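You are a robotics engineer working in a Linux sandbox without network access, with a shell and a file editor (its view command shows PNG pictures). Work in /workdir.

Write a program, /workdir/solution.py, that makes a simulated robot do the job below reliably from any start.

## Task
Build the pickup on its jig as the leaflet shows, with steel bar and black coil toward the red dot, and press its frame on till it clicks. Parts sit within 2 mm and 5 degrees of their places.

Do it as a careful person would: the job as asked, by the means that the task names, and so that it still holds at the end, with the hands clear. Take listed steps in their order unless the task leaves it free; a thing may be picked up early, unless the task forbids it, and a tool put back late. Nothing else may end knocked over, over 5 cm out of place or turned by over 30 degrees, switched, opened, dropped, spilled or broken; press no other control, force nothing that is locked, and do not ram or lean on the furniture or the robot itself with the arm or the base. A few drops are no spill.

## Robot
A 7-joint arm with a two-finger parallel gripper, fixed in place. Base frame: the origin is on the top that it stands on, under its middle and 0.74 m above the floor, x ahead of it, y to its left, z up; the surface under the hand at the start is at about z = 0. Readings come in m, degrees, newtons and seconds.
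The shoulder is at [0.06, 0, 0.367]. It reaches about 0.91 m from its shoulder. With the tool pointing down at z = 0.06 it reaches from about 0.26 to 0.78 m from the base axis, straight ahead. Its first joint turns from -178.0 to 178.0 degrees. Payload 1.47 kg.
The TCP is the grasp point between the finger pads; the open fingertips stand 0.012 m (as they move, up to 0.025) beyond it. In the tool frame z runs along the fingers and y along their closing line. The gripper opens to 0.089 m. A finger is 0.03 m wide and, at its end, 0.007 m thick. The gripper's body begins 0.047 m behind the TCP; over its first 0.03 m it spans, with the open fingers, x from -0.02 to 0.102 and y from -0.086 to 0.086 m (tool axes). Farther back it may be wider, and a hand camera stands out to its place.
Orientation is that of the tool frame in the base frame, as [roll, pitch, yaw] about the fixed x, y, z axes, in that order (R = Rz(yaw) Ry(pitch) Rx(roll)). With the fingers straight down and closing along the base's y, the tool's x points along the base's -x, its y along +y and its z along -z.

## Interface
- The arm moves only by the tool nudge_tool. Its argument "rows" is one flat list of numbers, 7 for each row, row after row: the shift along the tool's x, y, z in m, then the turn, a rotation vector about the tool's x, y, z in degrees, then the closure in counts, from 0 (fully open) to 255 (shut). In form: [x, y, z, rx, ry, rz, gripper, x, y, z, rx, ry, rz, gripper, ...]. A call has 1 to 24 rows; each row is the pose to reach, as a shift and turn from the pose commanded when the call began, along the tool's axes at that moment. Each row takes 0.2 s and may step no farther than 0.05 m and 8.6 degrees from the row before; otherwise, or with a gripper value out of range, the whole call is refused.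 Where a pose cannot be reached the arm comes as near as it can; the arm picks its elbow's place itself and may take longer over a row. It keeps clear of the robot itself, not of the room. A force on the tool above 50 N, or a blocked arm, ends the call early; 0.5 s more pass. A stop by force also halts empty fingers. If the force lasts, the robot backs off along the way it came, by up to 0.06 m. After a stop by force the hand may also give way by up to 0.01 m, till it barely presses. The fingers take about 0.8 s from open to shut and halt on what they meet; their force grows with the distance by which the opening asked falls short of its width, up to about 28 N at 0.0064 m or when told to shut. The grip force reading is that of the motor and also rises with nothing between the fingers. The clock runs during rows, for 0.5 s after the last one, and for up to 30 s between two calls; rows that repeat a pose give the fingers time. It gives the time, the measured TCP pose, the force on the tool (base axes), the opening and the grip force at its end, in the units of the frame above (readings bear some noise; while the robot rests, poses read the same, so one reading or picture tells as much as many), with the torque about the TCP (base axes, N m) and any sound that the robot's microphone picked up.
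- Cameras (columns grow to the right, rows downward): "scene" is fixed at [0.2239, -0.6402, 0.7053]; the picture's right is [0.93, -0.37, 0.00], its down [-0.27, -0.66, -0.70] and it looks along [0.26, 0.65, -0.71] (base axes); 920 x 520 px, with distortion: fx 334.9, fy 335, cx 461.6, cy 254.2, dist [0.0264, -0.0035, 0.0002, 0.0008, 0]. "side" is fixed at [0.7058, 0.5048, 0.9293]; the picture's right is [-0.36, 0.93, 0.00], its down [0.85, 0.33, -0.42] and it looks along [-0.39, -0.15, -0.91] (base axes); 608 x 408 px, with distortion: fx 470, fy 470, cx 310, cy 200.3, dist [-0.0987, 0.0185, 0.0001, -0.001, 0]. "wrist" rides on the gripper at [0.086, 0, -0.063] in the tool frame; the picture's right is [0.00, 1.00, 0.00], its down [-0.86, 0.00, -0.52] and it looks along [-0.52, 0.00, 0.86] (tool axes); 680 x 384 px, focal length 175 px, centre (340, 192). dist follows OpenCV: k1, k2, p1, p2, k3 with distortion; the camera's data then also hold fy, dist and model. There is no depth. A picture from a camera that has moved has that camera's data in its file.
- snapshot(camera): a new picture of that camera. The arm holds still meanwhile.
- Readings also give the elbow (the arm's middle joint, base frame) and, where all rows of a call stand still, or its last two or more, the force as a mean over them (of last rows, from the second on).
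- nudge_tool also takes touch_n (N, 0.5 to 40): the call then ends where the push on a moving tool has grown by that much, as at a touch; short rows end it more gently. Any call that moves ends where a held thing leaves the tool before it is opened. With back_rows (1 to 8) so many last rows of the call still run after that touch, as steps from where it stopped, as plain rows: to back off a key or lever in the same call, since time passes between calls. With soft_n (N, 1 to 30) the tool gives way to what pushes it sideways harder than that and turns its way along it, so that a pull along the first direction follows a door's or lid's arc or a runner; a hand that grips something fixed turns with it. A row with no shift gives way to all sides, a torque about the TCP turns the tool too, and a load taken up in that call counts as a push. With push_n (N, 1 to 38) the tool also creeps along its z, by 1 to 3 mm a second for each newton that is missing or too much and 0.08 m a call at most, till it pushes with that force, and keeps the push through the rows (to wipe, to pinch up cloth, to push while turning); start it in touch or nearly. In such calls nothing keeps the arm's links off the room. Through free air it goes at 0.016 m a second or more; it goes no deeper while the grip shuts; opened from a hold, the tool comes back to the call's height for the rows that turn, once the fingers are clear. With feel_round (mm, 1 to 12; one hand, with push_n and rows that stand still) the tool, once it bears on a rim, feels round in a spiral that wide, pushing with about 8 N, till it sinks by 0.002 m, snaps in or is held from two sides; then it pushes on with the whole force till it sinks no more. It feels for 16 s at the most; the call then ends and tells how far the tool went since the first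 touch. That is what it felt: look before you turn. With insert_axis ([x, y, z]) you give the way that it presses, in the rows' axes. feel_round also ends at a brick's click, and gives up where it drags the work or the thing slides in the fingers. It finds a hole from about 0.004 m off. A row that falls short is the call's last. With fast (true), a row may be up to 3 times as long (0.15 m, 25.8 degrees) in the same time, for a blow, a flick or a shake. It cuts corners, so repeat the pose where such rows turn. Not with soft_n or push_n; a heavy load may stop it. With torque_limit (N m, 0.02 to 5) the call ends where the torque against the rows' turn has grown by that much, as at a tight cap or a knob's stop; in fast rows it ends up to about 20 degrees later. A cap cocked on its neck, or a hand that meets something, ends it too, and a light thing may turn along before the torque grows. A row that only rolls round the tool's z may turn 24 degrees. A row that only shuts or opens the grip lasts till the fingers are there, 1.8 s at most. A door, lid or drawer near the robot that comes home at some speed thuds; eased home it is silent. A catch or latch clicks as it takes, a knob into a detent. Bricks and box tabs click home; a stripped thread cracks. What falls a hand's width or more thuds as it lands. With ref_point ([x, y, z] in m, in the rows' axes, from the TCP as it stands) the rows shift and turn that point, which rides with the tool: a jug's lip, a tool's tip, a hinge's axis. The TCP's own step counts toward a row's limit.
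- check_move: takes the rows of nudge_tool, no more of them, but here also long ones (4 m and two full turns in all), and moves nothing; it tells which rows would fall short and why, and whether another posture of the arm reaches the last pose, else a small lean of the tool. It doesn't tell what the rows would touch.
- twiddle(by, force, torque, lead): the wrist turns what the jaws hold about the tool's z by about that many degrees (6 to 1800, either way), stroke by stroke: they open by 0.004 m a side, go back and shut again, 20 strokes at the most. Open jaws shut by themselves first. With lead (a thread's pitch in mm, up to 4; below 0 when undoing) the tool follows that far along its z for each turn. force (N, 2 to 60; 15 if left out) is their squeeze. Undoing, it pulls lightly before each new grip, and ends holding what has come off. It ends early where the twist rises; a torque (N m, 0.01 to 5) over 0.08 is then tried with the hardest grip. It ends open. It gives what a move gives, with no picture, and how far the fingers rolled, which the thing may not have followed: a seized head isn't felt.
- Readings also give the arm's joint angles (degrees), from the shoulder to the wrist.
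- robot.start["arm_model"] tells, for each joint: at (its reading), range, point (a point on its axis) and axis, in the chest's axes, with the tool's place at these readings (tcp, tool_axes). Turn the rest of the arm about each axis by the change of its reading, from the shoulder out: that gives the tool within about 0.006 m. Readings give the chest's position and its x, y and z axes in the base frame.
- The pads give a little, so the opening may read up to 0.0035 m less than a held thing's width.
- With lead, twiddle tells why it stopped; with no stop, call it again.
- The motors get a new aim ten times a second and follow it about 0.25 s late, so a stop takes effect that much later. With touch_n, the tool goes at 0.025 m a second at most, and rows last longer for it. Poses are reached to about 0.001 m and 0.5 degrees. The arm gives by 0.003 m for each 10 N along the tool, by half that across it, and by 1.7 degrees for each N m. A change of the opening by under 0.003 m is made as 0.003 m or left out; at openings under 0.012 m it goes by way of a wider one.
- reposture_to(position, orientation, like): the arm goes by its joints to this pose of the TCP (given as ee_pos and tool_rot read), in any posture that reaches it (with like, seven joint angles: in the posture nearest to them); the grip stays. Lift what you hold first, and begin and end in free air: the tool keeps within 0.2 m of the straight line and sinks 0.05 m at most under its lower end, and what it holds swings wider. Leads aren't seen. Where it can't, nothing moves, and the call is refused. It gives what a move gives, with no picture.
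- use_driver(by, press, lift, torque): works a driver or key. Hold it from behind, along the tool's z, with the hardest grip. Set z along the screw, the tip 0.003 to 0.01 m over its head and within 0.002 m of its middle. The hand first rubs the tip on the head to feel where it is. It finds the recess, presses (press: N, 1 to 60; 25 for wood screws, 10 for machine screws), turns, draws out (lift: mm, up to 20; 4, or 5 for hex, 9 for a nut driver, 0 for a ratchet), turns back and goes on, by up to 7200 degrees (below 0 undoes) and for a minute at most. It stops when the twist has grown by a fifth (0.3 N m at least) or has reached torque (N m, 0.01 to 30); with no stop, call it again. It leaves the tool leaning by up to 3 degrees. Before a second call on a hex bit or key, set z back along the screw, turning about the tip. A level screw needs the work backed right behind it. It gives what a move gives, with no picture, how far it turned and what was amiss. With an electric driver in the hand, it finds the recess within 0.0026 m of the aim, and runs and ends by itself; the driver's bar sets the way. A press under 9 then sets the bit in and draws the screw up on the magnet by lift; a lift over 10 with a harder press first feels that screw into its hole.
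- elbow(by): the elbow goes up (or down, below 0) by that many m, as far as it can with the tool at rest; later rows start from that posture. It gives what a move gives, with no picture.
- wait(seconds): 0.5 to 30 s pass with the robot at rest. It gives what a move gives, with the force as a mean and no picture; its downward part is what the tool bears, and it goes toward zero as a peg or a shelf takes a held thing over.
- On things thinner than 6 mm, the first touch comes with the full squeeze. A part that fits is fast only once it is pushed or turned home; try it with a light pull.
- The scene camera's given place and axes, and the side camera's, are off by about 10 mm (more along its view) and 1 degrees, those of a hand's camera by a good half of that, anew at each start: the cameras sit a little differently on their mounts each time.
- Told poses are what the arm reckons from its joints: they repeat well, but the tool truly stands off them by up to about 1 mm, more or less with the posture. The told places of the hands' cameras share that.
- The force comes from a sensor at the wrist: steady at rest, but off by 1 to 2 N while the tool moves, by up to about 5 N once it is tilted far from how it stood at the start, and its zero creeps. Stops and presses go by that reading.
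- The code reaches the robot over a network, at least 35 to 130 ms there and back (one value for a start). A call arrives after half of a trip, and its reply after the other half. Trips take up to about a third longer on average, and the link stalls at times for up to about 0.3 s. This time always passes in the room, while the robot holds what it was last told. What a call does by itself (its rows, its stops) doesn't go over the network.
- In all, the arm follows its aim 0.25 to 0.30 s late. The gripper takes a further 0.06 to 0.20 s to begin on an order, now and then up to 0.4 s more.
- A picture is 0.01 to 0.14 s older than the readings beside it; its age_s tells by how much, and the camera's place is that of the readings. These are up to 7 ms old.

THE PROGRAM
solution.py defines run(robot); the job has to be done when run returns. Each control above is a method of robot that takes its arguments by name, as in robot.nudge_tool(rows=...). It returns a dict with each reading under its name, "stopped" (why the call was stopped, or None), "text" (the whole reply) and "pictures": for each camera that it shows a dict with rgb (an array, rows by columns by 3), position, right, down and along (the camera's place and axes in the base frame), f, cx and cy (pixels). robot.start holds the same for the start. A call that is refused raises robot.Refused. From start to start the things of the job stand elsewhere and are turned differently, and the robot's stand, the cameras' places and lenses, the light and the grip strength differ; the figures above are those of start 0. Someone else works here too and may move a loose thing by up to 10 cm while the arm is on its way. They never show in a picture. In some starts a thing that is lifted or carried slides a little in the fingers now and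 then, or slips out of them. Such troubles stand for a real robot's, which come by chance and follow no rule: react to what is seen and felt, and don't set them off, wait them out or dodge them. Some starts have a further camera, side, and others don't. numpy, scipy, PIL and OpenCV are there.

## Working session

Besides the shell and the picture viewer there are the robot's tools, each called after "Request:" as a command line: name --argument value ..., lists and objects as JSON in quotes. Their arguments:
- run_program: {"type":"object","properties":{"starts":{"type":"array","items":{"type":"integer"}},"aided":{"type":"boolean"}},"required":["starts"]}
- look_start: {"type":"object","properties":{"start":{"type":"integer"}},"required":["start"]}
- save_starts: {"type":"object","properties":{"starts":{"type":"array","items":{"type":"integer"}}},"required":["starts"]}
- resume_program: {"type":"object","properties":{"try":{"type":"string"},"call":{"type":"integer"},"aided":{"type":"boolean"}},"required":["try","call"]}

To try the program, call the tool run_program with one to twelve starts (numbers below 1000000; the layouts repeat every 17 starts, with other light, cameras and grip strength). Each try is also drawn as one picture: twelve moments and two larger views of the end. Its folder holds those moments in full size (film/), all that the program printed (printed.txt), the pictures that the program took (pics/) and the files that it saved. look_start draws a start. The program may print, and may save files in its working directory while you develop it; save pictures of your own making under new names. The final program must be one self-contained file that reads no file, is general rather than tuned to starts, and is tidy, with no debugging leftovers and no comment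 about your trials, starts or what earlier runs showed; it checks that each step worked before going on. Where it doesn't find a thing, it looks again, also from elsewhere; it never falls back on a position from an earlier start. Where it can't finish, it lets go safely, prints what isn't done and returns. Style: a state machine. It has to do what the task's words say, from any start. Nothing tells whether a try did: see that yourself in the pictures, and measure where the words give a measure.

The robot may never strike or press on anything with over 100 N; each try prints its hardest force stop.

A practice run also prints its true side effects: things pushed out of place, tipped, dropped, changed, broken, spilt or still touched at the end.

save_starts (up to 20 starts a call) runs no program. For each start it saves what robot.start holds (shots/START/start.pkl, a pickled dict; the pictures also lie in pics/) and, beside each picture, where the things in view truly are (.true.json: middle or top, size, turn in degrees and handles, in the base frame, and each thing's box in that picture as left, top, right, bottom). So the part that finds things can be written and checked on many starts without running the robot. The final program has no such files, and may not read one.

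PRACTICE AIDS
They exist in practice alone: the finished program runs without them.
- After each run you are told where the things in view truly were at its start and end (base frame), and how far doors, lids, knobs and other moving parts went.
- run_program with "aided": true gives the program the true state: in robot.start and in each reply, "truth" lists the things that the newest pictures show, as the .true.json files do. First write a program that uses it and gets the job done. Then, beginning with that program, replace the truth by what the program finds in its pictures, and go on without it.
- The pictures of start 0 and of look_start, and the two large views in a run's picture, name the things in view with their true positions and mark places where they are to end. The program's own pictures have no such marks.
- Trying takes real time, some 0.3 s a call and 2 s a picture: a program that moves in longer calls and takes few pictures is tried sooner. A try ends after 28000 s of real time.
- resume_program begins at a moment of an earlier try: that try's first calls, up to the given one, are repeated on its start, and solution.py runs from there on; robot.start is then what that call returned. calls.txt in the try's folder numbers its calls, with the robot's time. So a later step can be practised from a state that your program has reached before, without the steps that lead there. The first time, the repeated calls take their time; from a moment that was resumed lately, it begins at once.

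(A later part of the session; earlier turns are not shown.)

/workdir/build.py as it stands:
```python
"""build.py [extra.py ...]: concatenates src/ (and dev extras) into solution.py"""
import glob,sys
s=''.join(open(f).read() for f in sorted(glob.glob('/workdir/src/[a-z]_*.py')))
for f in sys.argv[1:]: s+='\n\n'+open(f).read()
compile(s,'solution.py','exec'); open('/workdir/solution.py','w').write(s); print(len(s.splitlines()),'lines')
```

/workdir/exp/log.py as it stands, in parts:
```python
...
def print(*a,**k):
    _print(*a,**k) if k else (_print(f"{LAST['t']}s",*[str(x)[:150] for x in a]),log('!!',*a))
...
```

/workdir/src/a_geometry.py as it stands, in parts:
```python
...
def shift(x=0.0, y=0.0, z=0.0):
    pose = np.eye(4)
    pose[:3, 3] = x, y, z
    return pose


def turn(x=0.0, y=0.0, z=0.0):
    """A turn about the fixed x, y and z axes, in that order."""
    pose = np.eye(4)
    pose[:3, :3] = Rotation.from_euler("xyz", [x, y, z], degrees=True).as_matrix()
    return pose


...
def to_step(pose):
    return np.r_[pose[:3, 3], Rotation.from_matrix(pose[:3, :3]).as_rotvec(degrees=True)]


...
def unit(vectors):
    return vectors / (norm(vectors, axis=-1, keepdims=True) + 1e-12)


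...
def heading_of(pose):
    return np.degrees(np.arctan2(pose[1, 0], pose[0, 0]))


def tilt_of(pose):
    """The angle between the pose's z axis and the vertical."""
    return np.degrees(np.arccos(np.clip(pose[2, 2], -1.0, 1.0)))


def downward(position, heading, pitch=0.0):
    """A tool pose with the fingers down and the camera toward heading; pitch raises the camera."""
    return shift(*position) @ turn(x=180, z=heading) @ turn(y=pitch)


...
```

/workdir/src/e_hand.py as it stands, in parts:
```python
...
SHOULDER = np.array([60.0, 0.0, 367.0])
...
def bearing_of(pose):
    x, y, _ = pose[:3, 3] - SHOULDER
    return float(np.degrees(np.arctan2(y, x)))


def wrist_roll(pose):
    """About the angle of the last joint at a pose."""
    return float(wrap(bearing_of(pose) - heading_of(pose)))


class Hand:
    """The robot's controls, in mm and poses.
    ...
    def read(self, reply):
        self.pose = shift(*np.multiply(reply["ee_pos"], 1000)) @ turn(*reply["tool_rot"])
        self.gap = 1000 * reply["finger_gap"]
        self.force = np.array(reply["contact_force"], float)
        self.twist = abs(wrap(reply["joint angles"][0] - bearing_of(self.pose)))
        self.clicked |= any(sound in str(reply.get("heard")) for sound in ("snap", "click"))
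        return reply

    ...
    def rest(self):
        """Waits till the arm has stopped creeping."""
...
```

Request:
resume_program --try "026_start49" --call 492

```text
start 49: the program ran to its end; ended at 634 s after 10 calls; force stops 0; side effects: none; picture: runs/027_start49/film.png
truly, at the start (base frame, m): brass baseplate middle [0.455, -0.183, 0.014], turned -63.0 degrees; bar magnet middle [0.549, 0.003, 0.005], turned -65.0 degrees; steel keeper bar middle [0.386, 0.16, 0.003], turned 2.0 degrees; maple spacer middle [0.523, -0.086, 0.003], turned -89.0 degrees; black coil middle [0.682, 0.021, 0.007], turned 96.0 degrees; cream coil middle [0.275, 0.088, 0.022], turned 149.0 degrees; walnut face plate middle [0.62, -0.043, 0.018], turned 0.0 degrees; nickel pickup frame middle [0.53, 0.134, 0.015], turned -157.0 degrees
truly, at the end (base frame, m): brass baseplate middle [0.45, 0.047, 0.039], turned 0.0 degrees; bar magnet middle [0.451, 0.046, 0.039], turned -180.0 degrees; steel keeper bar middle [0.451, 0.037, 0.039], turned 180.0 degrees; maple spacer middle [0.451, 0.056, 0.039], turned 0.0 degrees; black coil middle [0.682, 0.021, 0.007], turned 96.0 degrees; cream coil middle [0.275, 0.088, 0.022], turned 149.0 degrees; walnut face plate middle [0.62, -0.043, 0.018], turned 0.0 degrees; nickel pickup frame middle [0.53, 0.134, 0.015], turned -157.0 degrees; leaflet middle [0.412, 0.3, 0.133], turned 4.0 degrees; copper wire spool middle [0.05, 0.322, 0.052], turned 0.0 degrees; copper wire spool middle [0.02, 0.334, 0.22], turned 0.0 degrees; copper wire spool middle [-0.085, 0.334, 0.052], turned 0.0 degrees
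[-23.4, -0.1, 51.0, 173.0, 0.9, 7.3, 127.0] [279. 113.  83.]
up {'stopped': None, 'every row is in reach': ''} 'every row is in reach'
up100 {'stopped': None, 'every row is in reach': ''} 'every row is in reach'
down {'stopped': None, 'every row is in reach': ''} 'every row is in reach'
out {'stopped': None, 'every row is in reach': ''} 'every row is in reach'
outup {'stopped': None, 'every row is in reach': ''} 'every row is in reach'
outup3 {'stopped': None, 'every row is in reach': ''} 'every row is in reach'
632.8 [-23.4, -0.1, 51.0, 173.0, 0.9, 7.3, 127.0] [0.2789, 0.113, 0.0827] force: 0.1
joint angles: [-23.4, -0.1, 51.0, 173.0, 0.9, 7.3, 127.0]
elbow: [0.1061, 0.025, 0.66]
chest position: [-0.0001, 0.0, 0.3671]
chest axes: [[1.0, 0.0, 0.0], [0.0, 1.0, 0.0], [0.0, 0.0, 1.0]]
up 'every row is in reach'
up100 'every row is in reach'
{'at': [-40.59, -10.95, 12.55, 130.61, 2.73, 60.11, 150.34], 'range': [[-175.0, 175.0], [-116.0, 118.0], [-175.0, 175.0], [-3.0, 181.0], [-175.0, 175.0], [-95.0, 178.0], [-175.0, 175.0]], 'point': [[0.06, 0.0, 0.0], [0.06, 0.0, 0.0], [0.0177, 0.0362, 0.2877], [0.0634, 0.0121, 0.2974], [0.3569, -0.1505, 0.1939], [0.3569, -0.1505, 0.1939], [0.4229, -0.188, 0.0969]], 'axis': [[0.0, 0.0, 1.0], [0.6506, 0.7594, 0.0], [-0.1443, 0.1236, 0.9818], [0.4731, 0.8801, -0.0413], [0.7537, -0.4285, -0.4983], [0.4943, 0.8693, 0.0001], [0.0, 0.0001, -1.0]], 'slides': [False, False, False, False, False, False, False], 'tcp': [0.4229, -0.188, -0.0529], 'tool_axes': [[-1.0, -0.0007, 0.0], [-0.0007, 1.0, 0.0001], [0.0, 0.0001, -1.0]]}
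```

```bash
cd /workdir && sed -n 492,498p runs/026_start49/calls.txt; cat > exp/probe.py <<'E'
def run(robot):
    np.set_printoptions(precision=0,suppress=True)
    h=Hand(robot); home=h.pose; print(robot.start['joint angles'],h.pose[:3,3])
    out=unit((h.pose[:3,3]-SHOULDER)*(1,1,0))
    def mv(n,poses):
        steps=[to_step(inv(h.aim)@p) for p in poses]
        rows=[float(v) for s in steps for v in (*s[:3]/1000,*s[3:],h.closure)]
        c=robot.check_move(rows=rows)['text']
        r=h.read(robot.nudge_tool(rows=rows)); h.rest()
        print(n,'|',c[:150],'|',(r['stopped'] or '')[:70],np.round(r['joint angles']),h.pose[:3,3]-home[:3,3])
    mv('up',[shift(0,0,22)@h.aim])
    mv('up5',[shift(0,0,5)@h.aim])
    mv('outup',[shift(*out*15+(0,0,15))@h.aim])
    mv('outup',[shift(*out*15+(0,0,15))@h.aim])
    mv('up',[shift(0,0,40)@h.aim])
    mv('in',[shift(*-out*15)@h.aim])
    mv('in',[shift(*-out*15)@h.aim])
    mv('in',[shift(*-out*15)@h.aim])
    mv('out',[shift(*out*40)@h.aim])
    mv('up',[shift(0,0,40*k)@h.aim for k in (1,2,3,4,5)])
E
python3 build.py exp/probe.py
```

```text
492 630.9 s snapshot
493 633.7 s nudge_tool
494 634.6 s nudge_tool
495 635.6 s wait
496 636.6 s nudge_tool
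497 637.6 s wait
498 638.6 s nudge_tool
1710 lines
```

Request:
resume_program --try "026_start49" --call 492

```text
start 49: the program ran to its end; ended at 659 s after 38 calls; force stops 0; side effects: none; picture: runs/028_start49/film.png
truly, at the start (base frame, m): brass baseplate middle [0.455, -0.183, 0.014], turned -63.0 degrees; bar magnet middle [0.549, 0.003, 0.005], turned -65.0 degrees; steel keeper bar middle [0.386, 0.16, 0.003], turned 2.0 degrees; maple spacer middle [0.523, -0.086, 0.003], turned -89.0 degrees; black coil middle [0.682, 0.021, 0.007], turned 96.0 degrees; cream coil middle [0.275, 0.088, 0.022], turned 149.0 degrees; walnut face plate middle [0.62, -0.043, 0.018], turned 0.0 degrees; nickel pickup frame middle [0.53, 0.134, 0.015], turned -157.0 degrees
truly, at the end (base frame, m): brass baseplate middle [0.45, 0.047, 0.039], turned 0.0 degrees; bar magnet middle [0.451, 0.046, 0.039], turned -180.0 degrees; steel keeper bar middle [0.451, 0.037, 0.039], turned 180.0 degrees; maple spacer middle [0.451, 0.056, 0.039], turned 0.0 degrees; black coil middle [0.682, 0.021, 0.007], turned 96.0 degrees; cream coil middle [0.275, 0.088, 0.022], turned 149.0 degrees; walnut face plate middle [0.62, -0.043, 0.018], turned 0.0 degrees; nickel pickup frame middle [0.53, 0.134, 0.015], turned -157.0 degrees; leaflet middle [0.412, 0.3, 0.133], turned 4.0 degrees; copper wire spool middle [0.02, 0.334, 0.22], turned 0.0 degrees
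[-23.4, -0.1, 51.0, 173.0, 0.9, 7.3, 127.0] [279. 113.  83.]
up | every row is in reach |  [ -7. -10.  42. 173.  25.  16. 111.] [ 0. -0. 21.]
up5 | every row is in reach |  [ -6. -12.  42. 173.  26.  18. 110.] [ 0.  1. 27.]
outup | every row is in reach |  [ -6. -14.  41. 170.  25.  23. 110.] [13.  6. 42.]
outup | every row is in reach |  [ -7. -16.  41. 167.  23.  27. 111.] [27. 14. 57.]
up | every row is in reach |  [ -4. -27.  37. 166.  25.  39. 109.] [27. 14. 97.]
in | every row is in reach |  [ -2. -30.  36. 168.  27.  41. 108.] [14.  7. 97.]
in | every row is in reach |  [  0. -35.  34. 171.  28.  43. 108.] [ 0.  0. 97.]
in | every row is in reach |  [  2. -39.  33. 174.  30.  45. 107.] [-13.  -7.  96.]
out | every row is in reach |  [ -4. -28.  36. 166.  26.  40. 109.] [22. 12. 97.]
up | every row is in reach |  [ -5. -46.  23. 143.  17.  81. 109.] [ 22.  11. 297.]
```

```bash
cd /workdir && cat > exp/probe.py <<'E'
def run(robot):
    np.set_printoptions(precision=0,suppress=True)
    h=Hand(robot); h.closure=176; home=h.pose; print(robot.start['joint angles'],h.pose[:3,3],h.gap)
    out=unit((h.pose[:3,3]-SHOULDER)*(1,1,0))
    def mv(n,poses):
        steps=[to_step(inv(h.aim)@p) for p in poses]
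        rows=[float(v) for s in steps for v in (*s[:3]/1000,*s[3:],h.closure)]
        c=robot.check_move(rows=rows)['text']
        r=h.read(robot.nudge_tool(rows=rows)); h.rest()
        print(n,'|',c[:250],'|',(r['stopped'] or '')[:170],np.round(r['joint angles']),h.pose[:3,3]-home[:3,3])
    mv('up9x5',[shift(0,0,9.4*k)@h.aim for k in range(1,6)])
    mv('up',[shift(0,0,22)@h.aim])
    mv('up3',[shift(0,0,3)@h.aim])
    mv('outup',[shift(*out*5+(0,0,5))@h.aim])
    mv('out',[shift(*out*10)@h.aim])
    mv('outup',[shift(*out*15+(0,0,15))@h.aim])
    mv('up9x5',[shift(0,0,9.4*k)@h.aim for k in range(1,6)])
E
python3 build.py exp/probe.py
```

```text
1707 lines
```

Request:
resume_program --try "026_start49" --call 495

```text
start 49: the program ran to its end; ended at 653 s after 24 calls; force stops 0; side effects: none; picture: runs/029_start49/film.png
truly, at the start (base frame, m): brass baseplate middle [0.455, -0.183, 0.014], turned -63.0 degrees; bar magnet middle [0.549, 0.003, 0.005], turned -65.0 degrees; steel keeper bar middle [0.386, 0.16, 0.003], turned 2.0 degrees; maple spacer middle [0.523, -0.086, 0.003], turned -89.0 degrees; black coil middle [0.682, 0.021, 0.007], turned 96.0 degrees; cream coil middle [0.275, 0.088, 0.022], turned 149.0 degrees; walnut face plate middle [0.62, -0.043, 0.018], turned 0.0 degrees; nickel pickup frame middle [0.53, 0.134, 0.015], turned -157.0 degrees
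truly, at the end (base frame, m): brass baseplate middle [0.45, 0.047, 0.039], turned 0.0 degrees; bar magnet middle [0.451, 0.046, 0.039], turned -180.0 degrees; steel keeper bar middle [0.451, 0.037, 0.039], turned 180.0 degrees; maple spacer middle [0.451, 0.056, 0.039], turned 0.0 degrees; black coil middle [0.682, 0.021, 0.007], turned 96.0 degrees; cream coil middle [0.275, 0.088, 0.022], turned 149.0 degrees; walnut face plate middle [0.62, -0.043, 0.018], turned 0.0 degrees; nickel pickup frame middle [0.53, 0.134, 0.015], turned -157.0 degrees; leaflet middle [0.412, 0.3, 0.133], turned 4.0 degrees; copper wire spool middle [0.05, 0.322, 0.052], turned 0.0 degrees; copper wire spool middle [0.02, 0.334, 0.22], turned 0.0 degrees
[-23.4, -0.1, 51.0, 173.0, 0.8, 7.3, 127.0] [279. 113.  83.] 27.599999999999998
up9x5 | every row is in reach | stopped in row 1: the arm was blocked (arm near the robot's body); the commanded pose is now the measured one [-23.  -0.  51. 173.   1.   7. 127.] [0. 0. 0.]
up | every row is in reach | stopped in row 1: the arm was blocked (arm near the robot's body); the commanded pose is now the measured one [-23.  -0.  51. 173.   1.   7. 127.] [0. 0. 0.]
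up3 | every row is in reach | stopped in row 1: the arm was blocked (arm near the robot's body); the commanded pose is now the measured one [-24.  -0.  51. 173.   1.   7. 127.] [0. 0. 0.]
outup | every row is in reach |  [-22.  -2.  52. 172.   9.   9. 122.] [5. 2. 5.]
out | every row is in reach |  [-25.   0.  52. 170.  -2.  10. 128.] [14.  6.  5.]
outup | every row is in reach |  [-22.  -4.  53. 168.  11.  15. 120.] [27. 13. 19.]
up9x5 | every row is in reach |  [-13. -21.  48. 166.  30.  32. 107.] [27. 14. 67.]
```

```bash
cd /workdir && echo 56; awk '/take steel bar/{f=1} f' runs/026_start56/log.txt | cut -c1-165 | head -75; echo 49; grep -B9 -A8 "aren't holding" runs/026_start49/log.txt | cut -c1-190; echo 48;  awk '/insert frame/{f=1} f' runs/026_start48/log.txt | cut -c1-130
```

```text
56
[489.4s c346 v49] take steel bar q [-19  24 -10 134   9  23 -56]
   share [77]
   gap 58.1 [0.2 0.  0.7]
[516.4s c366 v50] relay steel bar q [ -29   28   -6  146  -14  -10 -121]
   stop stopped in row 11: the force on the tool changed by as much  [ 290.5 -362.2   26.3] [ 0.3 -0.9  0.9]
[532.4s c373 v50] inspect steel bar q [-38  43   4 146  50 -48   8]
   SHORT ['out of reach, approached as far as the arm can: row 5 (row 5: joint 7 at its end (1 is at the shoulder); short by 0.002 m and 10.0 degrees)']
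   examine 0.75 [ 122.2 -209.5   -0.2   -2.2    0.4 -135.1]
   plan (True, 58, 4.0, array([ -0. , -12. ,  22.9, 180. ,   0. ,  90. ]), 'tilt', 0)
[550.5s c385 v53] take steel bar q [-106   92   89  104   88  -90 -176]
   share [89]
   gap 58.1 [-0.1  0.   0.8]
[575.5s c405 v54] approach steel bar q [-103   78   70  107   96  -68  -89]
   SHORT ['out of reach, approached as far as the arm can: row 17 (row 17: joint 7 at its end (1 is at the shoulder); short by 0.011 m and 8.0 degrees)']
   presence spacer 1.41
   presence magnet 1.19
[581.8s c409 v55] insert steel bar q [-104   75   80  138   93  -72 -176]
   SHORT ['out of reach, approached as far as the arm can: row 3 (row 3: joint 7 at its end (1 is at the shoulder); short by 0.005 m and 2.0 degrees)']
   in hand 1.55 [-0.5  0.2  0.4] [-2.2 -0.2  0. ] base [ 0.6 -0.4 -0.1]
   SHORT ['out of reach, approached as far as the arm can: row 1 (row 1: joint 7 at its end (1 is at the shoulder); short by 0.007 m and 2.0 degrees)']
   SHORT ['out of reach, approached as far as the arm can: row 2 (row 2: joint 7 at its end (1 is at the shoulder); short by 0.008 m and 3.0 degrees)']
   SHORT ['out of reach, approached as far as the arm can: row 1 (row 1: joint 7 at its end (1 is at the shoulder); short by 0.007 m and 3.0 degrees)']
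   SHORT ['out of reach, approached as far as the arm can: row 1 (row 1: joint 7 at its end (1 is at the shoulder); short by 0.007 m and 3.0 degrees)']
   insert [ -7.8 -10.7   3.5] [-0.1 -0.1  0.4]
   in hand 1.55 [-0.3  0.   0.2] [-1.1 -0.2  0.2] base [ 0.6 -0.4 -0.1]
   SHORT ['out of reach, approached as far as the arm can: row 1 (row 1: joint 7 at its end (1 is at the shoulder); short by 0.005 m and 2.0 degrees)']
   SHORT ['out of reach, approached as far as the arm can: row 1 (row 1: joint 7 at its end (1 is at the shoulder); short by 0.005 m and 2.0 degrees)']
   SHORT ['out of reach, approached as far as the arm can: row 2 (row 2: joint 7 at its end (1 is at the shoulder); short by 0.005 m and 4.0 degrees)']
   SHORT ['out of reach, approached as far as the arm can: row 1 (row 1: joint 7 at its end (1 is at the shoulder); short by 0.004 m and 4.0 degrees)']
   stop stopped in row 7: the force on the tool changed by as much a [ 333.5 -162.6   75.5] [ 0.  -0.4  1.4]
   insert [-3.  -3.4 16.2] [ 0.  -0.4  1.4]
   in hand 1.61 [-0.1 -0.   0.1] [-0.2 -0.3  0.2] base [ 0.6 -0.4 -0.1]
   SHORT ['out of reach, approached as far as the arm can: row 1 (row 1: joint 7 at its end (1 is at the shoulder); short by 0.006 m and 4.0 degrees)']
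   SHORT ['out of reach, approached as far as the arm can: row 1 (row 1: joint 7 at its end (1 is at the shoulder); short by 0.005 m and 4.0 degrees)']
   SHORT ['out of reach, approached as far as the arm can: row 1 (row 1: joint 7 at its end (1 is at the shoulder); short by 0.005 m and 4.0 degrees)']
   SHORT ['out of reach, approached as far as the arm can: row 1 (row 1: joint 7 at its end (1 is at the shoulder); short by 0.005 m and 4.0 degrees)']
   stop stopped in row 7: the force on the tool changed by as much a [ 333.6 -162.4   75.2] [0.  0.  1.4]
   insert [-2.9 -3.1 16.1] [0.  0.  1.4]
   in hand 1.62 [-0.1  0.   0.1] [-0.1 -0.3  0.2] base [ 0.6 -0.4 -0.1]
   SHORT ['out of reach, approached as far as the arm can: row 1 (row 1: joint 7 at its end (1 is at the shoulder); short by 0.004 m and 4.0 degrees)']
   SHORT ['out of reach, approached as far as the arm can: row 1 (row 1: joint 7 at its end (1 is at the shoulder); short by 0.004 m and 4.0 degrees)']
   SHORT ['out of reach, approached as far as the arm can: row 1 (row 1: joint 7 at its end (1 is at the shoulder); short by 0.004 m and 4.0 degrees)']
   SHORT ['out of reach, approached as far as the arm can: row 1 (row 1: joint 7 at its end (1 is at the shoulder); short by 0.004 m and 4.0 degrees)']
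   stop stopped in row 7: the force on the tool changed by as much a [ 333.6 -162.9   75.2] [0.1 0.1 1.2]
   insert [-3.  -3.8 16. ] [0.1 0.1 1.2]
   in hand 1.63 [-0.  0. -0.] [-0.2 -0.2  0.2] base [ 0.6 -0.4 -0.1]
   SHORT ['out of reach, approached as far as the arm can: row 1 (row 1: joint 7 at its end (1 is at the shoulder); short by 0.004 m and 4.0 degrees)']
   SHORT ['out of reach, approached as far as the arm can: row 1 (row 1: joint 7 at its end (1 is at the shoulder); short by 0.005 m and 4.0 degrees)']
   SHORT ['out of reach, approached as far as the arm can: row 1 (row 1: joint 7 at its end (1 is at the shoulder); short by 0.005 m and 4.0 degrees)']
   SHORT ['out of reach, approached as far as the arm can: row 1 (row 1: joint 7 at its end (1 is at the shoulder); short by 0.005 m and 4.0 degrees)']
   stop stopped in row 6: the force on the tool changed by as much a [ 334.  -162.5   75.3] [ 0.3 -0.2  1.5]
   insert [-2.6 -3.3 16. ] [ 0.3 -0.2  1.5]
   in hand 1.63 [-0. -0.  0.] [ 0.  -0.2  0.2] base [ 0.6 -0.4 -0.1]
   SHORT ['out of reach, approached as far as the arm can: row 1 (row 1: joint 7 at its end (1 is at the shoulder); short by 0.005 m and 5.0 degrees)']
   SHORT ['out of reach, approached as far as the arm can: row 1 (row 1: joint 7 at its end (1 is at the shoulder); short by 0.004 m and 4.0 degrees)']
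   SHORT ['out of reach, approached as far as the arm can: row 1 (row 1: joint 7 at its end (1 is at the shoulder); short by 0.005 m and 4.0 degrees)']
   SHORT ['out of reach, approached as far as the arm can: row 1 (row 1: joint 7 at its end (1 is at the shoulder); short by 0.005 m and 4.0 degrees)']
   stop stopped in row 7: the force on the tool changed by as much a [ 334.3 -163.    75.1] [-0.1 -0.2  1.6]
   insert [-2.4 -3.9 16.1] [-0.1 -0.2  1.6]
   in hand 1.63 [-0. -0.  0.] [-0.  -0.3  0.2] base [ 0.6 -0.4 -0.1]
   SHORT ['out of reach, approached as far as the arm can: row 1 (row 1: joint 7 at its end (1 is at the shoulder); short by 0.009 m and 5.0 degrees)']
   SHORT ['out of reach, approached as far as the arm can: row 1 (row 1: joint 7 at its end (1 is at the shoulder); short by 0.007 m and 4.0 degrees)']
   SHORT ['out of reach, approached as far as the arm can: row 1 (row 1: joint 7 at its end (1 is at the shoulder); short by 0.007 m and 4.0 degrees)']
   SHORT ['out of reach, approached as far as the arm can: row 1 (row 1: joint 7 at its end (1 is at the shoulder); short by 0.006 m and 4.0 degrees)']
   stop stopped in row 7: the force on the tool changed by as much a [ 335.3 -163.2   74.9] [-0.1  0.   1.5]
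   insert [-1.4 -3.9 16. ] [-0.1  0.   1.5]
   in hand 1.6 [ 0.  -0.  -0.1] [-0.1 -0.2  0.2] base [ 0.6 -0.4 -0.1]
   SHORT ['out of reach, approached as far as the arm can: row 1 (row 1: joint 7 at its end (1 is at the shoulder); short by 0.004 m and 4.0 degrees)']
   SHORT ['out of reach, approached as far as the arm can: row 1 (row 1: joint 7 at its end (1 is at the shoulder); short by 0.003 m and 4.0 degrees)']
   SHORT ['out of reach, approached as far as the arm can: row 1 (row 1: joint 7 at its end (1 is at the shoulder); short by 0.004 m and 5.0 degrees)']
   SHORT ['out of reach, approached as far as the arm can: row 1 (row 1: joint 7 at its end (1 is at the shoulder); short by 0.004 m and 5.0 degrees)']
   stop stopped in row 8: the force on the tool changed by as much a [ 335.6 -163.1   74.7] [-0.2  0.3  0.9]
   insert [-1.2 -3.7 15.4] [-0.2  0.3  0.9]
!! Setback in 'insert': the steel bar doesn't go into its seat
[702.4s c522 v63] recover steel bar q [ -94   75   80  140   91  -69 -176]
49
[349.3s c267 v38] check magnet q [ 61  24 -49 142  40  28 -22]
   presence magnet 1.39
   seated? magnet True [ 0.5 -0.5  0.9  0.3  0.2  0.2]
[353.9s c273 v40] inspect spacer q [ 67  16 -50 154  39  19 -20]
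   examine 0.88 [  72.4 -133.1    0.    -2.6   -0.1  -88.6]
   plan (True, 58, 4.0, array([ -0. ,  12. ,  22.9, 180. ,   0. ,  90. ]), 'tilt', 0)
[374.0s c287 v43] take spacer q [ 46  48 -57 123  61  45  48]
   share [98]
   gap 0.0 [0. 0. 3.]
!! Setback in 'take': the fingers aren't holding the spacer
[390.0s c299 v44] recover spacer q [ 27  46 -35 119  52  31 -48]
[397.0s c303 v44] survey spacer q [ 38  32 -49 124  38  40 -39]
   presence magnet 1.38
   presence spacer -0.2
   found spacer:[3, -115, 0, 0, -1, -86] steel bar:[-64, 113, 0, 1, 0, 2] cream coil:[-176, 41, 16, 3, -1, 149] black coil:[233, -26, 0, -4, 1, 96] face plate:[170, -90, 16, -1, 0, 0] frame:
[454.8s c351 v56] inspect spacer q [ 135  -38 -135  103  -34   53  -75]
   examine 0.83 [   2.9 -114.5   -0.4    1.7   -0.4  -85.9]
   plan (True, 58, 4.0, array([ -0. ,  12. ,  22.9, 180. ,   0. ,  90. ]), 'tilt', 0)
48
[823.1s c640 v88] insert frame q [-17  19  34 140 -26  26  40]
   in hand 1.07 [0.2 0.2 0.1] [ 0.  -0.3  0. ] base [ 0.6  0.8 -0.4]
   stop stopped in row 19: the force on the tool changed by as much  [500.6 148.   71.7] [-0.9  0.8  2.1]
   insert [-0.4 -0.1  1.4] [-0.9  0.8  2.1]
     bear 47.4 42.0 [-2.5  0.1  6. ]
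     bear 47.3 42.0 [-2.   0.   7.3]
     bear 47.2 42.0 [-2.6 -0.3  9.8]
     bear 47.2 42.0 [-3.  -0.4 13.5]
     bear 47.1 42.0 [-3.9 -1.2 16.2]
     bear 46.9 42.0 [-4.2 -1.6 20.1]
     bear 46.9 42.0 [-3.5 -1.8 21.5]
     bear 46.8 42.0 [-4.3 -2.3 25.5]
     bear 46.6 42.0 [-5.  -2.4 27.5]
     bear 46.0 42.0 [-2.9 -0.4 27.7]
     bear 45.2 42.0 [-2.8 -0.1 28.2]
     bear 43.5 42.0 [-1.4 -0.6 28.3]
     bear 41.9 42.0 [-1.8  0.5 27.9]
[860.1s c672 v89] check frame q [-13  26  30 129 -27  29  38]
   presence frame 1.41
   seated? frame True [ 0.1  0.1  1.2  0.5  0.  -0.1]
[865.1s c678 v91] press  q [-13  20  31 141 -26  24  40]
   stop stopped in row 9: the force on the tool changed by as much a [501.3 147.2  83.4] [-0.4  0.8  1.9]
     bear 58.6 35.7 [-0.8  0.8  3.4]
     bear 58.5 36.0 [-2.7 -0.2  8.3]
     bear 58.4 36.0 [-2.2  0.1 10. ]
     bear 58.1 36.0 [-3.4 -0.2 12.5]
     bear 57.9 36.8 [-3.8 -0.7 16.4]
     bear 57.8 36.8 [-3.4 -0.4 18.2]
     bear 57.7 31.6 [-3.5 -1.2 22.9]
     bear 57.4 35.7 [-3.5 -1.2 23.4]
     bear 57.3 35.7 [-3.3 -1.3 25.1]
   heard snap
     bear 56.5 32.5 [-3.8 -0.1 27.8]
   stop stopped in row 5: the held thing left the tool; the commande [500.7 149.1  82.6] [-0.2  1.8  2.6]
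!! Setback in 'press': stopped in row 5: the held thing left the tool; the commanded pose is now the measured one
[895.5s c703 v91] recover  q [-15  30  31 128 -34  28  23]
[899.6s c706 v91] survey  q [-19  23  37 130 -26  33  18]
   presence frame 1.33
   found
[955.1s c753 v103] press  q [ 22  40 -23  91  18  53 -97]
[955.1s c753 v103] finish  q [ 22  40 -23  91  18  53 -97]
!! The pickup is built and its frame has clicked.
```

```bash
cd /workdir && for s in 54 56; do grep -B6 -A9 "has been moved" runs/026_start$s/log.txt | grep -E "examine|found|moved|share" | cut -c1-220; done; grep -A14 "doesn't go into" runs/026_start56/log.txt | grep -E "\] |!!"; grep -B3 -A3 "no way there" runs/026_start56/log.txt | grep -E "\] |!!"; grep -n reposture runs/026_start56/calls.txt; cat > exp/probe.py <<'E'
def run(robot):
    np.set_printoptions(precision=0,suppress=True)
    h=Hand(robot); print(robot.start['joint angles'],h.pose[:3,3],h.gap)
    for pose in [turn(z=b)@downward((r,0,z),s,p) for r,z in ((380,420),(450,500),(550,420)) for b in (0,-35,35) for s in (0,90,-90) for p in (25,0)]:
        try:
            r=robot.reposture_to(position=list(pose[:3,3]/1000),orientation=list(Rotation.from_matrix(pose[:3,:3]).as_euler('xyz',degrees=True)),like=[bearing_of(pose),0,0,120,0,60,wrist_roll(pose)])
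            print('ok',pose[:3,3],heading_of(pose),tilt_of(pose),r['t'],r['joint angles']); break
        except robot.Refused as e: print('no',end=' ')
E
python3 build.py exp/probe.py
```

```text
   examine 0.53 [  88.  -106.3    0.2    0.     0.4   -6.3]
   share [71]
!! Setback in 'take': the magnet has been moved
   found magnet:[8, -125, 0, 2, 0, 173] spacer:[225, -141, 0, 1, 0, -90] steel bar:[-17, 126, 0, -4, 0, 154] cream coil:[135, 146, 0, 0, -1, -20] black coil:[246, -47, 1, 5, -4, 140] face plate:[170, -90, 16, -1, 0, 0] f
   examine 0.54 [   8.7 -125.     0.5   -3.9   -0.1  173.5]
   examine 0.64 [ -63.3  132.1    0.3   -0.2   -0.1 -157.7]
   share [78]
!! Setback in 'take': the frame has been moved
   found frame:[26, 135, 0, 0, 0, -154]
   examine 0.61 [ 25.7 134.4   0.3   0.2   0.   25.5]
!! Setback in 'insert': the steel bar doesn't go into its seat
[702.4s c522 v63] recover steel bar q [ -94   75   80  140   91  -69 -176]
   stop stopped in row 10: the force on the tool changed by as much  [ 336.  -162.7   74.8] [-0.2  0.2  1. ]
[714.4s c530 v63] survey steel bar q [ -97   84   91  141   93  -83 -176]
   found cream coil:[-70, -168, 0, 3, -1, 162] black coil:[11, -131, 0, -1, 0, -35] face plate:[170, -90, 16, 0, -1, 0] frame:[-63, 132, 0, 0, 0, -158]
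   found cream coil:[-70, -168, 0, 3, -1, 162] black coil:[11, -131, 0, -1, 0, -35] face plate:[170, -90, 16, 0, -1, 0] frame:[-63, 132, 0, 0, 0, -158]
[767.8s c574 v75] inspect cream coil q [ -99   90   98  148   96  -94 -175]
!! Setback in 'inspect': it found no way there; nothing moved
[777.3s c576 v75] recover cream coil q [ -90   50  137  129  127  -79 -121]
[779.4s c578 v75] survey cream coil q [ -90   50  137  129  127  -79 -121]
   found cream coil:[-70, -168, 0, 3, 0, 163] black coil:[11, -131, 0, -1, 0, -35] face plate:[170, -89, 16, -1, -1, 1] frame:[-63, 132, 1, -2, 0, -158]
[831.3s c622 v87] inspect cream coil q [ -99   90   98  148   96  -94 -176]
!! Setback in 'inspect': it found no way there; nothing moved
[841.0s c624 v87] recover cream coil q [ -90   50  137  129  127  -79 -120]
[843.0s c626 v87] survey cream coil q [ -90   50  137  129  127  -79 -120]
2:2 4.5 s reposture_to
58:58 84.5 s reposture_to
105:105 164.8 s reposture_to
160:160 240.1 s reposture_to
264:264 382.6 s reposture_to
674:674 912.8 s reposture_to
842:842 1148.1 s reposture_to
1033:1033 1394.2 s reposture_to
1698 lines
```

Request:
resume_program --try "026_start56" --call 576

```text
start 56: the program ran to its end; ended at 785 s after 4 calls; force stops 0; side effects: none; picture: runs/030_start56/film.png
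truly, at the start (base frame, m): brass baseplate middle [0.229, -0.092, 0.02], turned 112.0 degrees; bar magnet middle [0.299, -0.008, 0.015], turned -50.0 degrees; steel keeper bar middle [0.437, -0.226, 0.009], turned 13.0 degrees; maple spacer middle [0.574, -0.133, 0.003], turned 151.0 degrees; black coil middle [0.267, -0.244, 0.007], turned -80.0 degrees; cream coil middle [0.183, -0.213, 0.006], turned 117.0 degrees; walnut face plate middle [0.408, -0.327, 0.018], turned -45.0 degrees; nickel pickup frame middle [0.4, -0.006, 0.012], turned -23.0 degrees; leaflet middle [0.602, 0.049, 0.133], turned -46.0 degrees
truly, at the end (base frame, m): brass baseplate middle [0.352, -0.144, 0.039], turned -45.0 degrees; bar magnet middle [0.352, -0.144, 0.039], turned 135.0 degrees; steel keeper bar middle [0.342, -0.157, 0.039], turned -44.0 degrees; maple spacer middle [0.359, -0.137, 0.039], turned -45.0 degrees; black coil middle [0.267, -0.244, 0.007], turned -80.0 degrees; cream coil middle [0.183, -0.213, 0.006], turned 117.0 degrees; walnut face plate middle [0.408, -0.327, 0.018], turned -45.0 degrees; nickel pickup frame middle [0.4, -0.006, 0.012], turned -23.0 degrees; leaflet middle [0.602, 0.049, 0.133], turned -46.0 degrees; copper wire spool middle [0.25, 0.363, 0.22], turned -45.0 degrees
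[-90.0, 50.5, 137.1, 129.1, 126.9, -78.9, -120.6] [380.   1. 422.] 88.8
no no no ok [380.   0. 420.] 89.99999999999999 180.0 784.5 [0.7, -30.9, -0.6, 130.1, -0.3, 81.0, -89.7]
```

```bash
cd /workdir && sed -n 570,582p runs/026_start56/calls.txt; grep -c SHORT runs/02[346]_*/log.txt | grep -v ":0"; grep -h SHORT runs/02[346]_*/log.txt | grep -v "joint 7" | cut -c1-220 | head; python3 - <<'E'
import glob,re,numpy as np
Q=[]
for f in glob.glob('/workdir/runs/02[346]_*/log.txt'):
    for l in open(f):
        m=re.match(r'\[.*\] (\w+) .*q \[(.*)\]',l)
        if m: Q.append((f.split('/')[-2],m.group(1),*map(int,m.group(2).split())))
for q in Q:
    if (q[7]<5 or abs(q[6])>65) and '026_start56' not in q[0]: print(q)
E
```

```text
570 765.7 s wait
571 765.8 s snapshot
572 766.7 s nudge_tool
573 767.8 s wait
574 768.0 s snapshot
575 776.5 s nudge_tool
576 777.3 s nudge_tool
577 778.6 s wait
578 779.4 s nudge_tool
579 781.5 s nudge_tool
580 782.7 s wait
581 783.8 s wait
582 784.0 s snapshot
runs/023_start34/log.txt:2
runs/024_start44/log.txt:16
runs/026_start56/log.txt:48
   SHORT ['out of reach, approached as far as the arm can: row 1 (row 1: joint 1 at its end (1 is at the shoulder); short by 0.011 m and 0.0 degrees)']
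   SHORT ['out of reach, approached as far as the arm can: row 5 (row 5: joint 1 at its end (1 is at the shoulder); short by 0.03 m and 0.0 degrees)']
   SHORT ['out of reach, approached as far as the arm can: row 1 (row 1: joint 1 at its end (1 is at the shoulder); short by 0.011 m and 0.0 degrees)']
   SHORT ['out of reach, approached as far as the arm can: row 5 (row 5: joint 1 at its end (1 is at the shoulder); short by 0.027 m and 0.0 degrees)']
   SHORT ['out of reach, approached as far as the arm can: row 1 (row 1: joint 1 at its end (1 is at the shoulder); short by 0.005 m and 3.0 degrees)']
   SHORT ['out of reach, approached as far as the arm can: row 1 (row 1: joint 1 at its end (1 is at the shoulder); short by 0.01 m and 7.0 degrees)']
   SHORT ['out of reach, approached as far as the arm can: row 1 (row 1: joint 1 at its end (1 is at the shoulder); short by 0.006 m and 0.0 degrees)']
   SHORT ['out of reach, approached as far as the arm can: row 4 (row 4: joint 1 at its end (1 is at the shoulder); short by 0.015 m and 0.0 degrees)']
   SHORT ['out of reach, approached as far as the arm can: row 1 (row 1: joint 1 at its end (1 is at the shoulder); short by 0.01 m and 6.0 degrees)']
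   SHORT ['out of reach, approached as far as the arm can: row 1 (row 1: joint 1 at its end (1 is at the shoulder); short by 0.009 m and 7.0 degrees)']
('024_start35', 'take', 110, -36, -101, 164, -80, 36, -97)
('024_start35', 'relay', 28, 15, 16, 170, 42, -6, 11)
('024_start35', 'take', 58, 54, -70, 137, 75, 52, 93)
('024_start35', 'approach', -31, 33, 50, 152, -79, 25, 1)
('024_start35', 'take', -63, 53, 64, 126, -68, 50, -94)
('024_start35', 'approach', -54, 50, 53, 124, -66, 42, -45)
('024_start35', 'insert', -78, 28, 71, 158, -68, 29, -34)
('024_start35', 'relay', 49, 10, -4, 173, -19, -3, 30)
('024_start35', 'recover', 112, -75, -94, 103, -76, 83, -6)
('024_start35', 'survey', 112, -75, -94, 103, -76, 83, -6)
('024_start35', 'finish', 113, -89, -84, 103, -88, 96, -4)
('024_start42', 'approach', -10, 15, 2, 165, 26, 0, -87)
('024_start42', 'insert', -10, 15, 2, 165, 26, 0, -87)
('024_start42', 'approach', 24, 16, -4, 162, 27, 2, -20)
('024_start42', 'relay', 44, 31, -11, 147, 28, -18, 22)
('024_start42', 'take', 65, 34, -63, 147, 66, 34, 5)
('024_start42', 'approach', 50, 42, -52, 140, 73, 34, 2)
('024_start42', 'inspect', 27, 34, -42, 156, 157, 62, -156)
('024_start42', 'take', 54, 50, -65, 132, 69, 48, 100)
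('024_start42', 'take', 77, 40, -62, 141, 66, 39, 41)
('024_start42', 'approach', 67, 42, -56, 139, 70, 36, 31)
('026_start61', 'inspect', 4, 45, 40, 123, 51, 1, -61)
('026_start61', 'relay', 46, 32, 6, 135, 0, 2, -16)
('026_start52', 'inspect', -38, 23, 11, 148, -43, -2, 15)
('026_start52', 'inspect', -75, 25, 78, 166, -73, 26, 73)
('026_start52', 'relay', 35, 14, -7, 173, -15, -6, 53)
('026_start52', 'approach', 38, 18, -1, 160, 9, 2, -63)
('026_start52', 'approach', 40, 22, -26, 155, 66, 10, -71)
('026_start52', 'relay', 48, 10, -2, 172, -18, -2, 29)
('024_start37', 'approach', 5, 13, -11, 164, 39, 4, -103)
('023_start40', 'take', 57, 60, -62, 111, 67, 57, 61)
('023_start40', 'inspect', 125, -62, -100, 112, -66, 71, -39)
('024_start44', 'relay', 56, 32, 0, 134, 30, 4, -38)
('023_start39', 'relay', 47, -51, -108, 166, -85, 51, -90)
('023_start39', 'inspect', 59, -48, -122, 129, -68, 43, 31)
('023_start39', 'take', 6, 51, -62, 125, 66, 49, 80)
('023_start39', 'relay', 7, 37, -30, 151, 1, -26, 63)
('023_start39', 'relay', -116, 52, 55, 126, -71, 43, -54)
('023_start39', 'inspect', -108, 50, 54, 148, -140, 76, 146)
('023_start39', 'take', -127, 62, 71, 126, -77, 60, -10)
('023_start39', 'approach', -121, 56, 59, 128, -76, 47, 81)
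('023_start39', 'insert', -132, 55, 78, 154, -83, 54, -30)
('023_start39', 'check', -122, 55, 79, 152, -80, 54, -22)
('023_start39', 'inspect', -132, 54, 79, 155, -82, 53, -24)
('023_start39', 'approach', -61, 16, 10, 169, 34, -5, 67)
('023_start39', 'recover', 72, -68, -101, 99, -69, 77, -8)
('023_start39', 'survey', 72, -68, -101, 99, -69, 77, -8)
('023_start39', 'finish', 71, -78, -92, 99, -79, 86, -5)
('026_start46', 'relay', 59, -42, -116, 163, -95, 37, 58)
('026_start46', 'inspect', 100, -56, -116, 131, -76, 50, 38)
('026_start50', 'relay', 75, 30, -24, 146, 78, 2, -20)
('024_start39', 'take', 7, 52, -62, 125, 67, 49, 80)
('024_start39', 'approach', 0, 49, -52, 128, 69, 39, 26)
('024_start39', 'approach', -61, 15, -10, 169, -35, -5, 117)
('024_start39', 'recover', 5, 66, -78, 99, 68, 75, -84)
('024_start39', 'survey', 5, 66, -78, 99, 68, 75, -84)
('024_start45', 'approach', 32, 20, 3, 156, -11, 4, 155)
('024_start45', 'approach', -31, 15, 9, 168, 41, -3, -36)
('023_start35', 'inspect', -40, 23, 13, 148, -46, -1, 17)
('023_start35', 'inspect', -74, 24, 77, 166, -72, 25, 72)
('023_start35', 'relay', 37, 15, -14, 171, -34, -6, 67)
('023_start35', 'approach', 30, 18, 2, 160, -9, 2, -50)
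('023_start35', 'approach', -18, 19, 8, 159, -40, 4, 8)
('023_start35', 'finish', 113, -73, -95, 103, -75, 82, -6)
('026_start60', 'relay', 5, 13, 22, 171, 37, -1, 94)
('026_start60', 'approach', 42, 16, 0, 165, 2, -1, -110)
('026_start60', 'relay', 18, 16, -2, 162, 15, 2, -105)
('026_start48', 'inspect', 56, 47, -57, 144, -41, -1, 48)
('026_start48', 'inspect', -8, 27, 16, 151, -124, 57, 172)
('026_start47', 'inspect', 9, 47, -52, 160, 167, 67, -139)
('023_start34', 'inspect', 175, -80, -89, 108, -80, 88, -32)
('026_start59', 'approach', 113, -22, -145, 159, -75, 13, -12)
('026_start59', 'insert', 113, -22, -145, 159, -75, 13, -12)
('026_start59', 'approach', 14, 16, -1, 163, -3, 2, 3)
('026_start59', 'relay', 53, 33, -29, 149, -11, -21, 56)
('026_start59', 'inspect', -80, 69, 38, 158, -15, -64, -62)
('026_start54', 'approach', -44, 14, 15, 164, -48, 4, -40)
('024_start43', 'relay', 7, 13, 20, 171, 35, 0, 95)
('024_start43', 'approach', 124, -23, -146, 154, -66, 14, 62)
('024_start43', 'approach', 39, 16, -1, 165, -10, -1, -102)
('024_start43', 'relay', 12, 16, 0, 163, 0, 1, -94)
('026_start49', 'inspect', 33, 53, -12, 151, 50, -56, 31)
```

```bash
cd /workdir && awk '/doesn.t go into/{f=1} f' runs/026_start56/log.txt | grep -vE "SHORT|share" | cut -c1-200 | head -60; grep -E "\] " runs/026_start59/log.txt | head -14; grep -E "\] " runs/026_start47/log.txt | head -12
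```

```text
!! Setback in 'insert': the steel bar doesn't go into its seat
[702.4s c522 v63] recover steel bar q [ -94   75   80  140   91  -69 -176]
   stop stopped in row 10: the force on the tool changed by as much  [ 336.  -162.7   74.8] [-0.2  0.2  1. ]
[714.4s c530 v63] survey steel bar q [ -97   84   91  141   93  -83 -176]
   presence spacer 1.26
   presence magnet 1.09
   presence steel bar 0.45
   seated? steel bar True [-0.1  0.2 -0.7 -3.7  1.1  0.6]
   presence cream coil -0.66
   found cream coil:[-70, -168, 0, 3, -1, 162] black coil:[11, -131, 0, -1, 0, -35] face plate:[170, -90, 16, 0, -1, 0] frame:[-63, 132, 0, 0, 0, -158]
[767.8s c574 v75] inspect cream coil q [ -99   90   98  148   96  -94 -175]
!! Setback in 'inspect': it found no way there; nothing moved
[777.3s c576 v75] recover cream coil q [ -90   50  137  129  127  -79 -121]
[779.4s c578 v75] survey cream coil q [ -90   50  137  129  127  -79 -121]
   presence steel bar 0.43
   presence spacer 1.28
   presence magnet 0.95
   presence cream coil -0.66
   found cream coil:[-70, -168, 0, 3, 0, 163] black coil:[11, -131, 0, -1, 0, -35] face plate:[170, -89, 16, -1, -1, 1] frame:[-63, 132, 1, -2, 0, -158]
[831.3s c622 v87] inspect cream coil q [ -99   90   98  148   96  -94 -176]
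!! Setback in 'inspect': it found no way there; nothing moved
[841.0s c624 v87] recover cream coil q [ -90   50  137  129  127  -79 -120]
[843.0s c626 v87] survey cream coil q [ -90   50  137  129  127  -79 -120]
   presence steel bar -0.02
   presence spacer 1.26
   presence magnet 1.08
   presence steel bar -0.02
   found steel bar:[3, -19, 40, 97, -1, -178] cream coil:[-70, -168, 1, 4, 0, 164] black coil:[11, -130, 0, 1, 0, -35] face plate:[170, -90, 16, 0, 0, 1] frame:[-63, 132, 0, 0, 0, -158]
[895.1s c671 v99] inspect steel bar q [ -99   90   98  148   96  -94 -175]
   presence steel bar -0.16
   examine 0.26 [   3.   -18.8   39.8   93.1   -0.3 -178.7]
   plan (array([ 125. , -210. ,    5.1,   37.3,    0. ,   -0. ]), np.float64(58.0), 4.5, array([  -0. ,   23.8,    6.8, -180. ,  -54. ,  -90. ]), 'tilt', 36)
[944.6s c694 v104] take steel bar q [-12   8 -13 159   8  14 -94]
   gap 58.1 [ 0.2 -0.2  0.9]
[971.7s c715 v105] relay steel bar q [ 12  22 -23 141 -32  44 -29]
   stop stopped in row 11: the force on the tool changed by as much  [ 302.  -370.1   25. ] [0.  0.  0.9]
[987.1s c722 v105] inspect steel bar q [-10  36 -38 135  14  17  79]
   examine 0.7 [ 125.5 -210.3   -0.1   -8.4    0.1   -2. ]
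   plan (True, 58, 4.0, array([ -0. , -12. ,  22.9, 180. ,   0. ,  90. ]), 'tilt', 0)
[1003.9s c734 v108] take steel bar q [ -65   25    3  130   -3   24 -120]
   gap 58.1 [-0.1 -0.1  0.7]
[1033.3s c755 v109] approach steel bar q [-29  34 -24 130  36  22  53]
   presence spacer 1.54
   presence magnet 1.27
[1040.6s c759 v110] insert steel bar q [-45   7   4 161  -2  12 -83]
   in hand 1.58 [-0.1  0.2  0. ] [ 0.4  0.2 -0.2] base [ 0.5  0.1 -0.2]
   insert [ 0.   0.1 -0.5] [-0.9  0.1  4.3]
[1064.0s c778 v111] check steel bar q [-37   6   6 160  -5  14 -71]
   presence steel bar 1.4
   seated? steel bar True [ 0.3  0.1 -0.8 -0.3  0.2  0.4]
[1069.1s c784 v113] inspect cream coil q [-42   6   3 162  -2  13 -77]
   examine 0.75 [ -70.  -167.6    0.6   -0.8   -0.1  162.3]
   plan (True, 64, 4.0, array([ -0. ,   7. ,  22.3, 180. ,   0. ,  90. ]), 'tilt', 0)
[1085.0s c796 v116] take cream coil q [-70   1   8 172  -2   7  60]
   gap 63.7 [0.4 0.  0.4]
[1110.9s c817 v117] approach cream coil q [-61  15  -8 170 -27  -5 110]
   presence steel bar 0.55
   presence spacer 1.16
   presence magnet 0.85
[1119.7s c822 v118] insert cream coil q [-102   18   58  157  -51   20  -41]
[0.0s c0 v0] look_out  q [  33    4    7  115    0   62 -140]
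[8.1s c6 v1] calibrate  q [  0 -54   0 152   0  56   0]
[70.3s c50 v13] survey baseplate q [  56   21  -52  128   25   41 -104]
   found baseplate:[-26, -217, 0, 0, 0, 53] magnet:[-8, -81, 0, 4, 0, -167] spacer:[138, 17, 14, -7, 23, 165] steel bar:[43, 93, 0, 1, 0, -167] cream coil:[-86, 122, -1, 2, 0, 9] black coil:[251, -137, 0, 1, 0, 144] face plate:[170, -90, 16, 0, 0, 1] frame:[96, -126, 0, 0, 0, -77]
[70.3s c50 v13] inspect baseplate q [  56   21  -52  128   25   41 -104]
[97.1s c62 v16] take baseplate q [ 18   3 -30 169  14   8 135]
[126.5s c82 v17] approach baseplate q [ 113  -22 -145  159  -75   13  -12]
[126.5s c82 v17] insert baseplate q [ 113  -22 -145  159  -75   13  -12]
   in hand 0.94 [ 0.   0.1 -0.2] [ 0.6 -0.1 -0.1] base [ 0. -0.  0.]
   insert [ 0.8  0.3 -0.8] [-1.2  0.4  4.7]
[151.1s c102 v18] check baseplate q [ 142  -19 -125  155  -49   21   63]
[156.4s c108 v20] inspect magnet q [ 147   -8 -125  166  -37   11   58]
[181.0s c125 v23] take magnet q [   8    6    0  163    0   10 -111]
[207.6s c145 v24] approach magnet q [ 14  16  -1 163  -3   2   3]
[0.0s c0 v0] look_out  q [-47 -10   3 131   1  58 136]
[7.8s c6 v1] calibrate  q [  0 -53   0 152   0  56   0]
[71.4s c55 v13] survey baseplate q [  69  -55 -107  109  -59   66  -59]
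   found baseplate:[-69, -181, 0, 1, 0, 145] magnet:[97, 130, -1, 2, 0, -85] spacer:[214, -108, 6, -3, 0, -99] steel bar:[-179, -57, 12, -12, -13, -125] cream coil:[74, -115, 0, 1, 0, 162] black coil:[238, 19, 9, 91, 0, 77] face plate:[171, -90, 16, 0, 2, -1] frame:[-100, 140, 3, -1, -4, -121]
[71.4s c55 v13] inspect baseplate q [  69  -55 -107  109  -59   66  -59]
[105.1s c72 v16] take baseplate q [  4  21 -57 156  54  21  57]
[130.2s c92 v17] approach baseplate q [-32  22 -25 154  56  11 -30]
[130.2s c92 v17] insert baseplate q [-32  22 -25 154  56  11 -30]
   in hand 1.19 [-0.2  0.2  0.2] [-0.7  0.1 -0.3] base [ 0. -0. -0.]
   stop stopped in row 11: the force on the tool changed by as much  [ 351.8 -215.2   52.5] [-0.2 -0.2  0. ]
   insert [ 0.7  0.1 -0.4] [-0.2 -0.2  0. ]
[151.2s c109 v18] check baseplate q [ -2  15 -30 150  27  18 -12]
```

```bash
cd /workdir && cat > exp/probe.py <<'E'
def run(robot):
    np.set_printoptions(precision=1,suppress=True)
    h=Hand(robot); h.closure=0 if h.gap>80 else 255; home=h.pose; print(robot.start['t'],robot.start['joint angles'],h.pose[:3,3],h.gap,robot.start['elbow'])
    for by in (0.3,0.3):
        r=h.read(robot.elbow(by=by)); print(r['t'],r['joint angles'],to_step(inv(home)@h.pose),r['elbow'],h.gap,r['stopped'],[l for l in r['text'].split('\n') if ':' not in l or 'elbow' in l])
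    h.rest(); print(to_step(inv(home)@h.pose))
    r=h.read(robot.nudge_tool(rows=[0,0,-0.01,0,0,0,h.closure])); print(r['joint angles'],to_step(inv(home)@h.pose))
E
python3 build.py exp/probe.py
```

```text
1697 lines
```

Request:
resume_program --try "026_start47" --call 55

```text
start 47: the program ran to its end; ended at 77 s after 5 calls; force stops 0; side effects: none; picture: runs/031_start47/film.png
truly, at the start (base frame, m): brass baseplate middle [0.175, -0.294, 0.014], turned 100.0 degrees; bar magnet middle [0.511, -0.192, 0.003], turned 49.0 degrees; steel keeper bar middle [0.186, -0.128, 0.015], turned 9.0 degrees; maple spacer middle [0.426, -0.442, 0.009], turned 36.0 degrees; black coil middle [0.537, -0.376, 0.009], turned 32.0 degrees; cream coil middle [0.322, -0.348, 0.006], turned 117.0 degrees; walnut face plate middle [0.408, -0.398, 0.018], turned -45.0 degrees; nickel pickup frame middle [0.381, -0.045, 0.015], turned -165.0 degrees; leaflet middle [0.606, -0.044, 0.133], turned -46.0 degrees
truly, at the end (base frame, m): brass baseplate middle [0.175, -0.294, 0.014], turned 100.0 degrees; bar magnet middle [0.511, -0.192, 0.003], turned 49.0 degrees; steel keeper bar middle [0.186, -0.128, 0.015], turned 9.0 degrees; maple spacer middle [0.426, -0.442, 0.009], turned 36.0 degrees; black coil middle [0.537, -0.376, 0.009], turned 32.0 degrees; cream coil middle [0.322, -0.348, 0.006], turned 117.0 degrees; walnut face plate middle [0.408, -0.398, 0.018], turned -45.0 degrees; nickel pickup frame middle [0.381, -0.045, 0.015], turned -165.0 degrees; leaflet middle [0.606, -0.044, 0.133], turned -46.0 degrees
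71.5 [69.0, -55.0, -107.0, 109.2, -59.4, 65.5, -59.1] [ 393.7 -412.7  169.7] 88.8 [0.018, -0.2502, 0.5232]
73.1 [101.3, -26.7, -150.3, 113.1, -18.4, 44.7, -83.5] [ 0.1  0.2 -0.2 -0.  -0.   0. ] [0.1191, -0.164, 0.608] 88.8 None ['elbow: [0.1191, -0.164, 0.608]']
74.3 [115.7, -24.2, -165.9, 113.5, -8.3, 43.2, -90.4] [-0.   0.1  0.  -0.  -0.   0. ] [0.144, -0.1439, 0.6141] 88.8 None ['elbow: [0.144, -0.1439, 0.6141]']
[ 0.1  0.1  0.1 -0.  -0.   0. ]
[115.1, -23.2, -165.2, 113.2, -8.2, 44.6, -90.5] [-0.1  0.3 -9.9 -0.  -0.   0. ]
```

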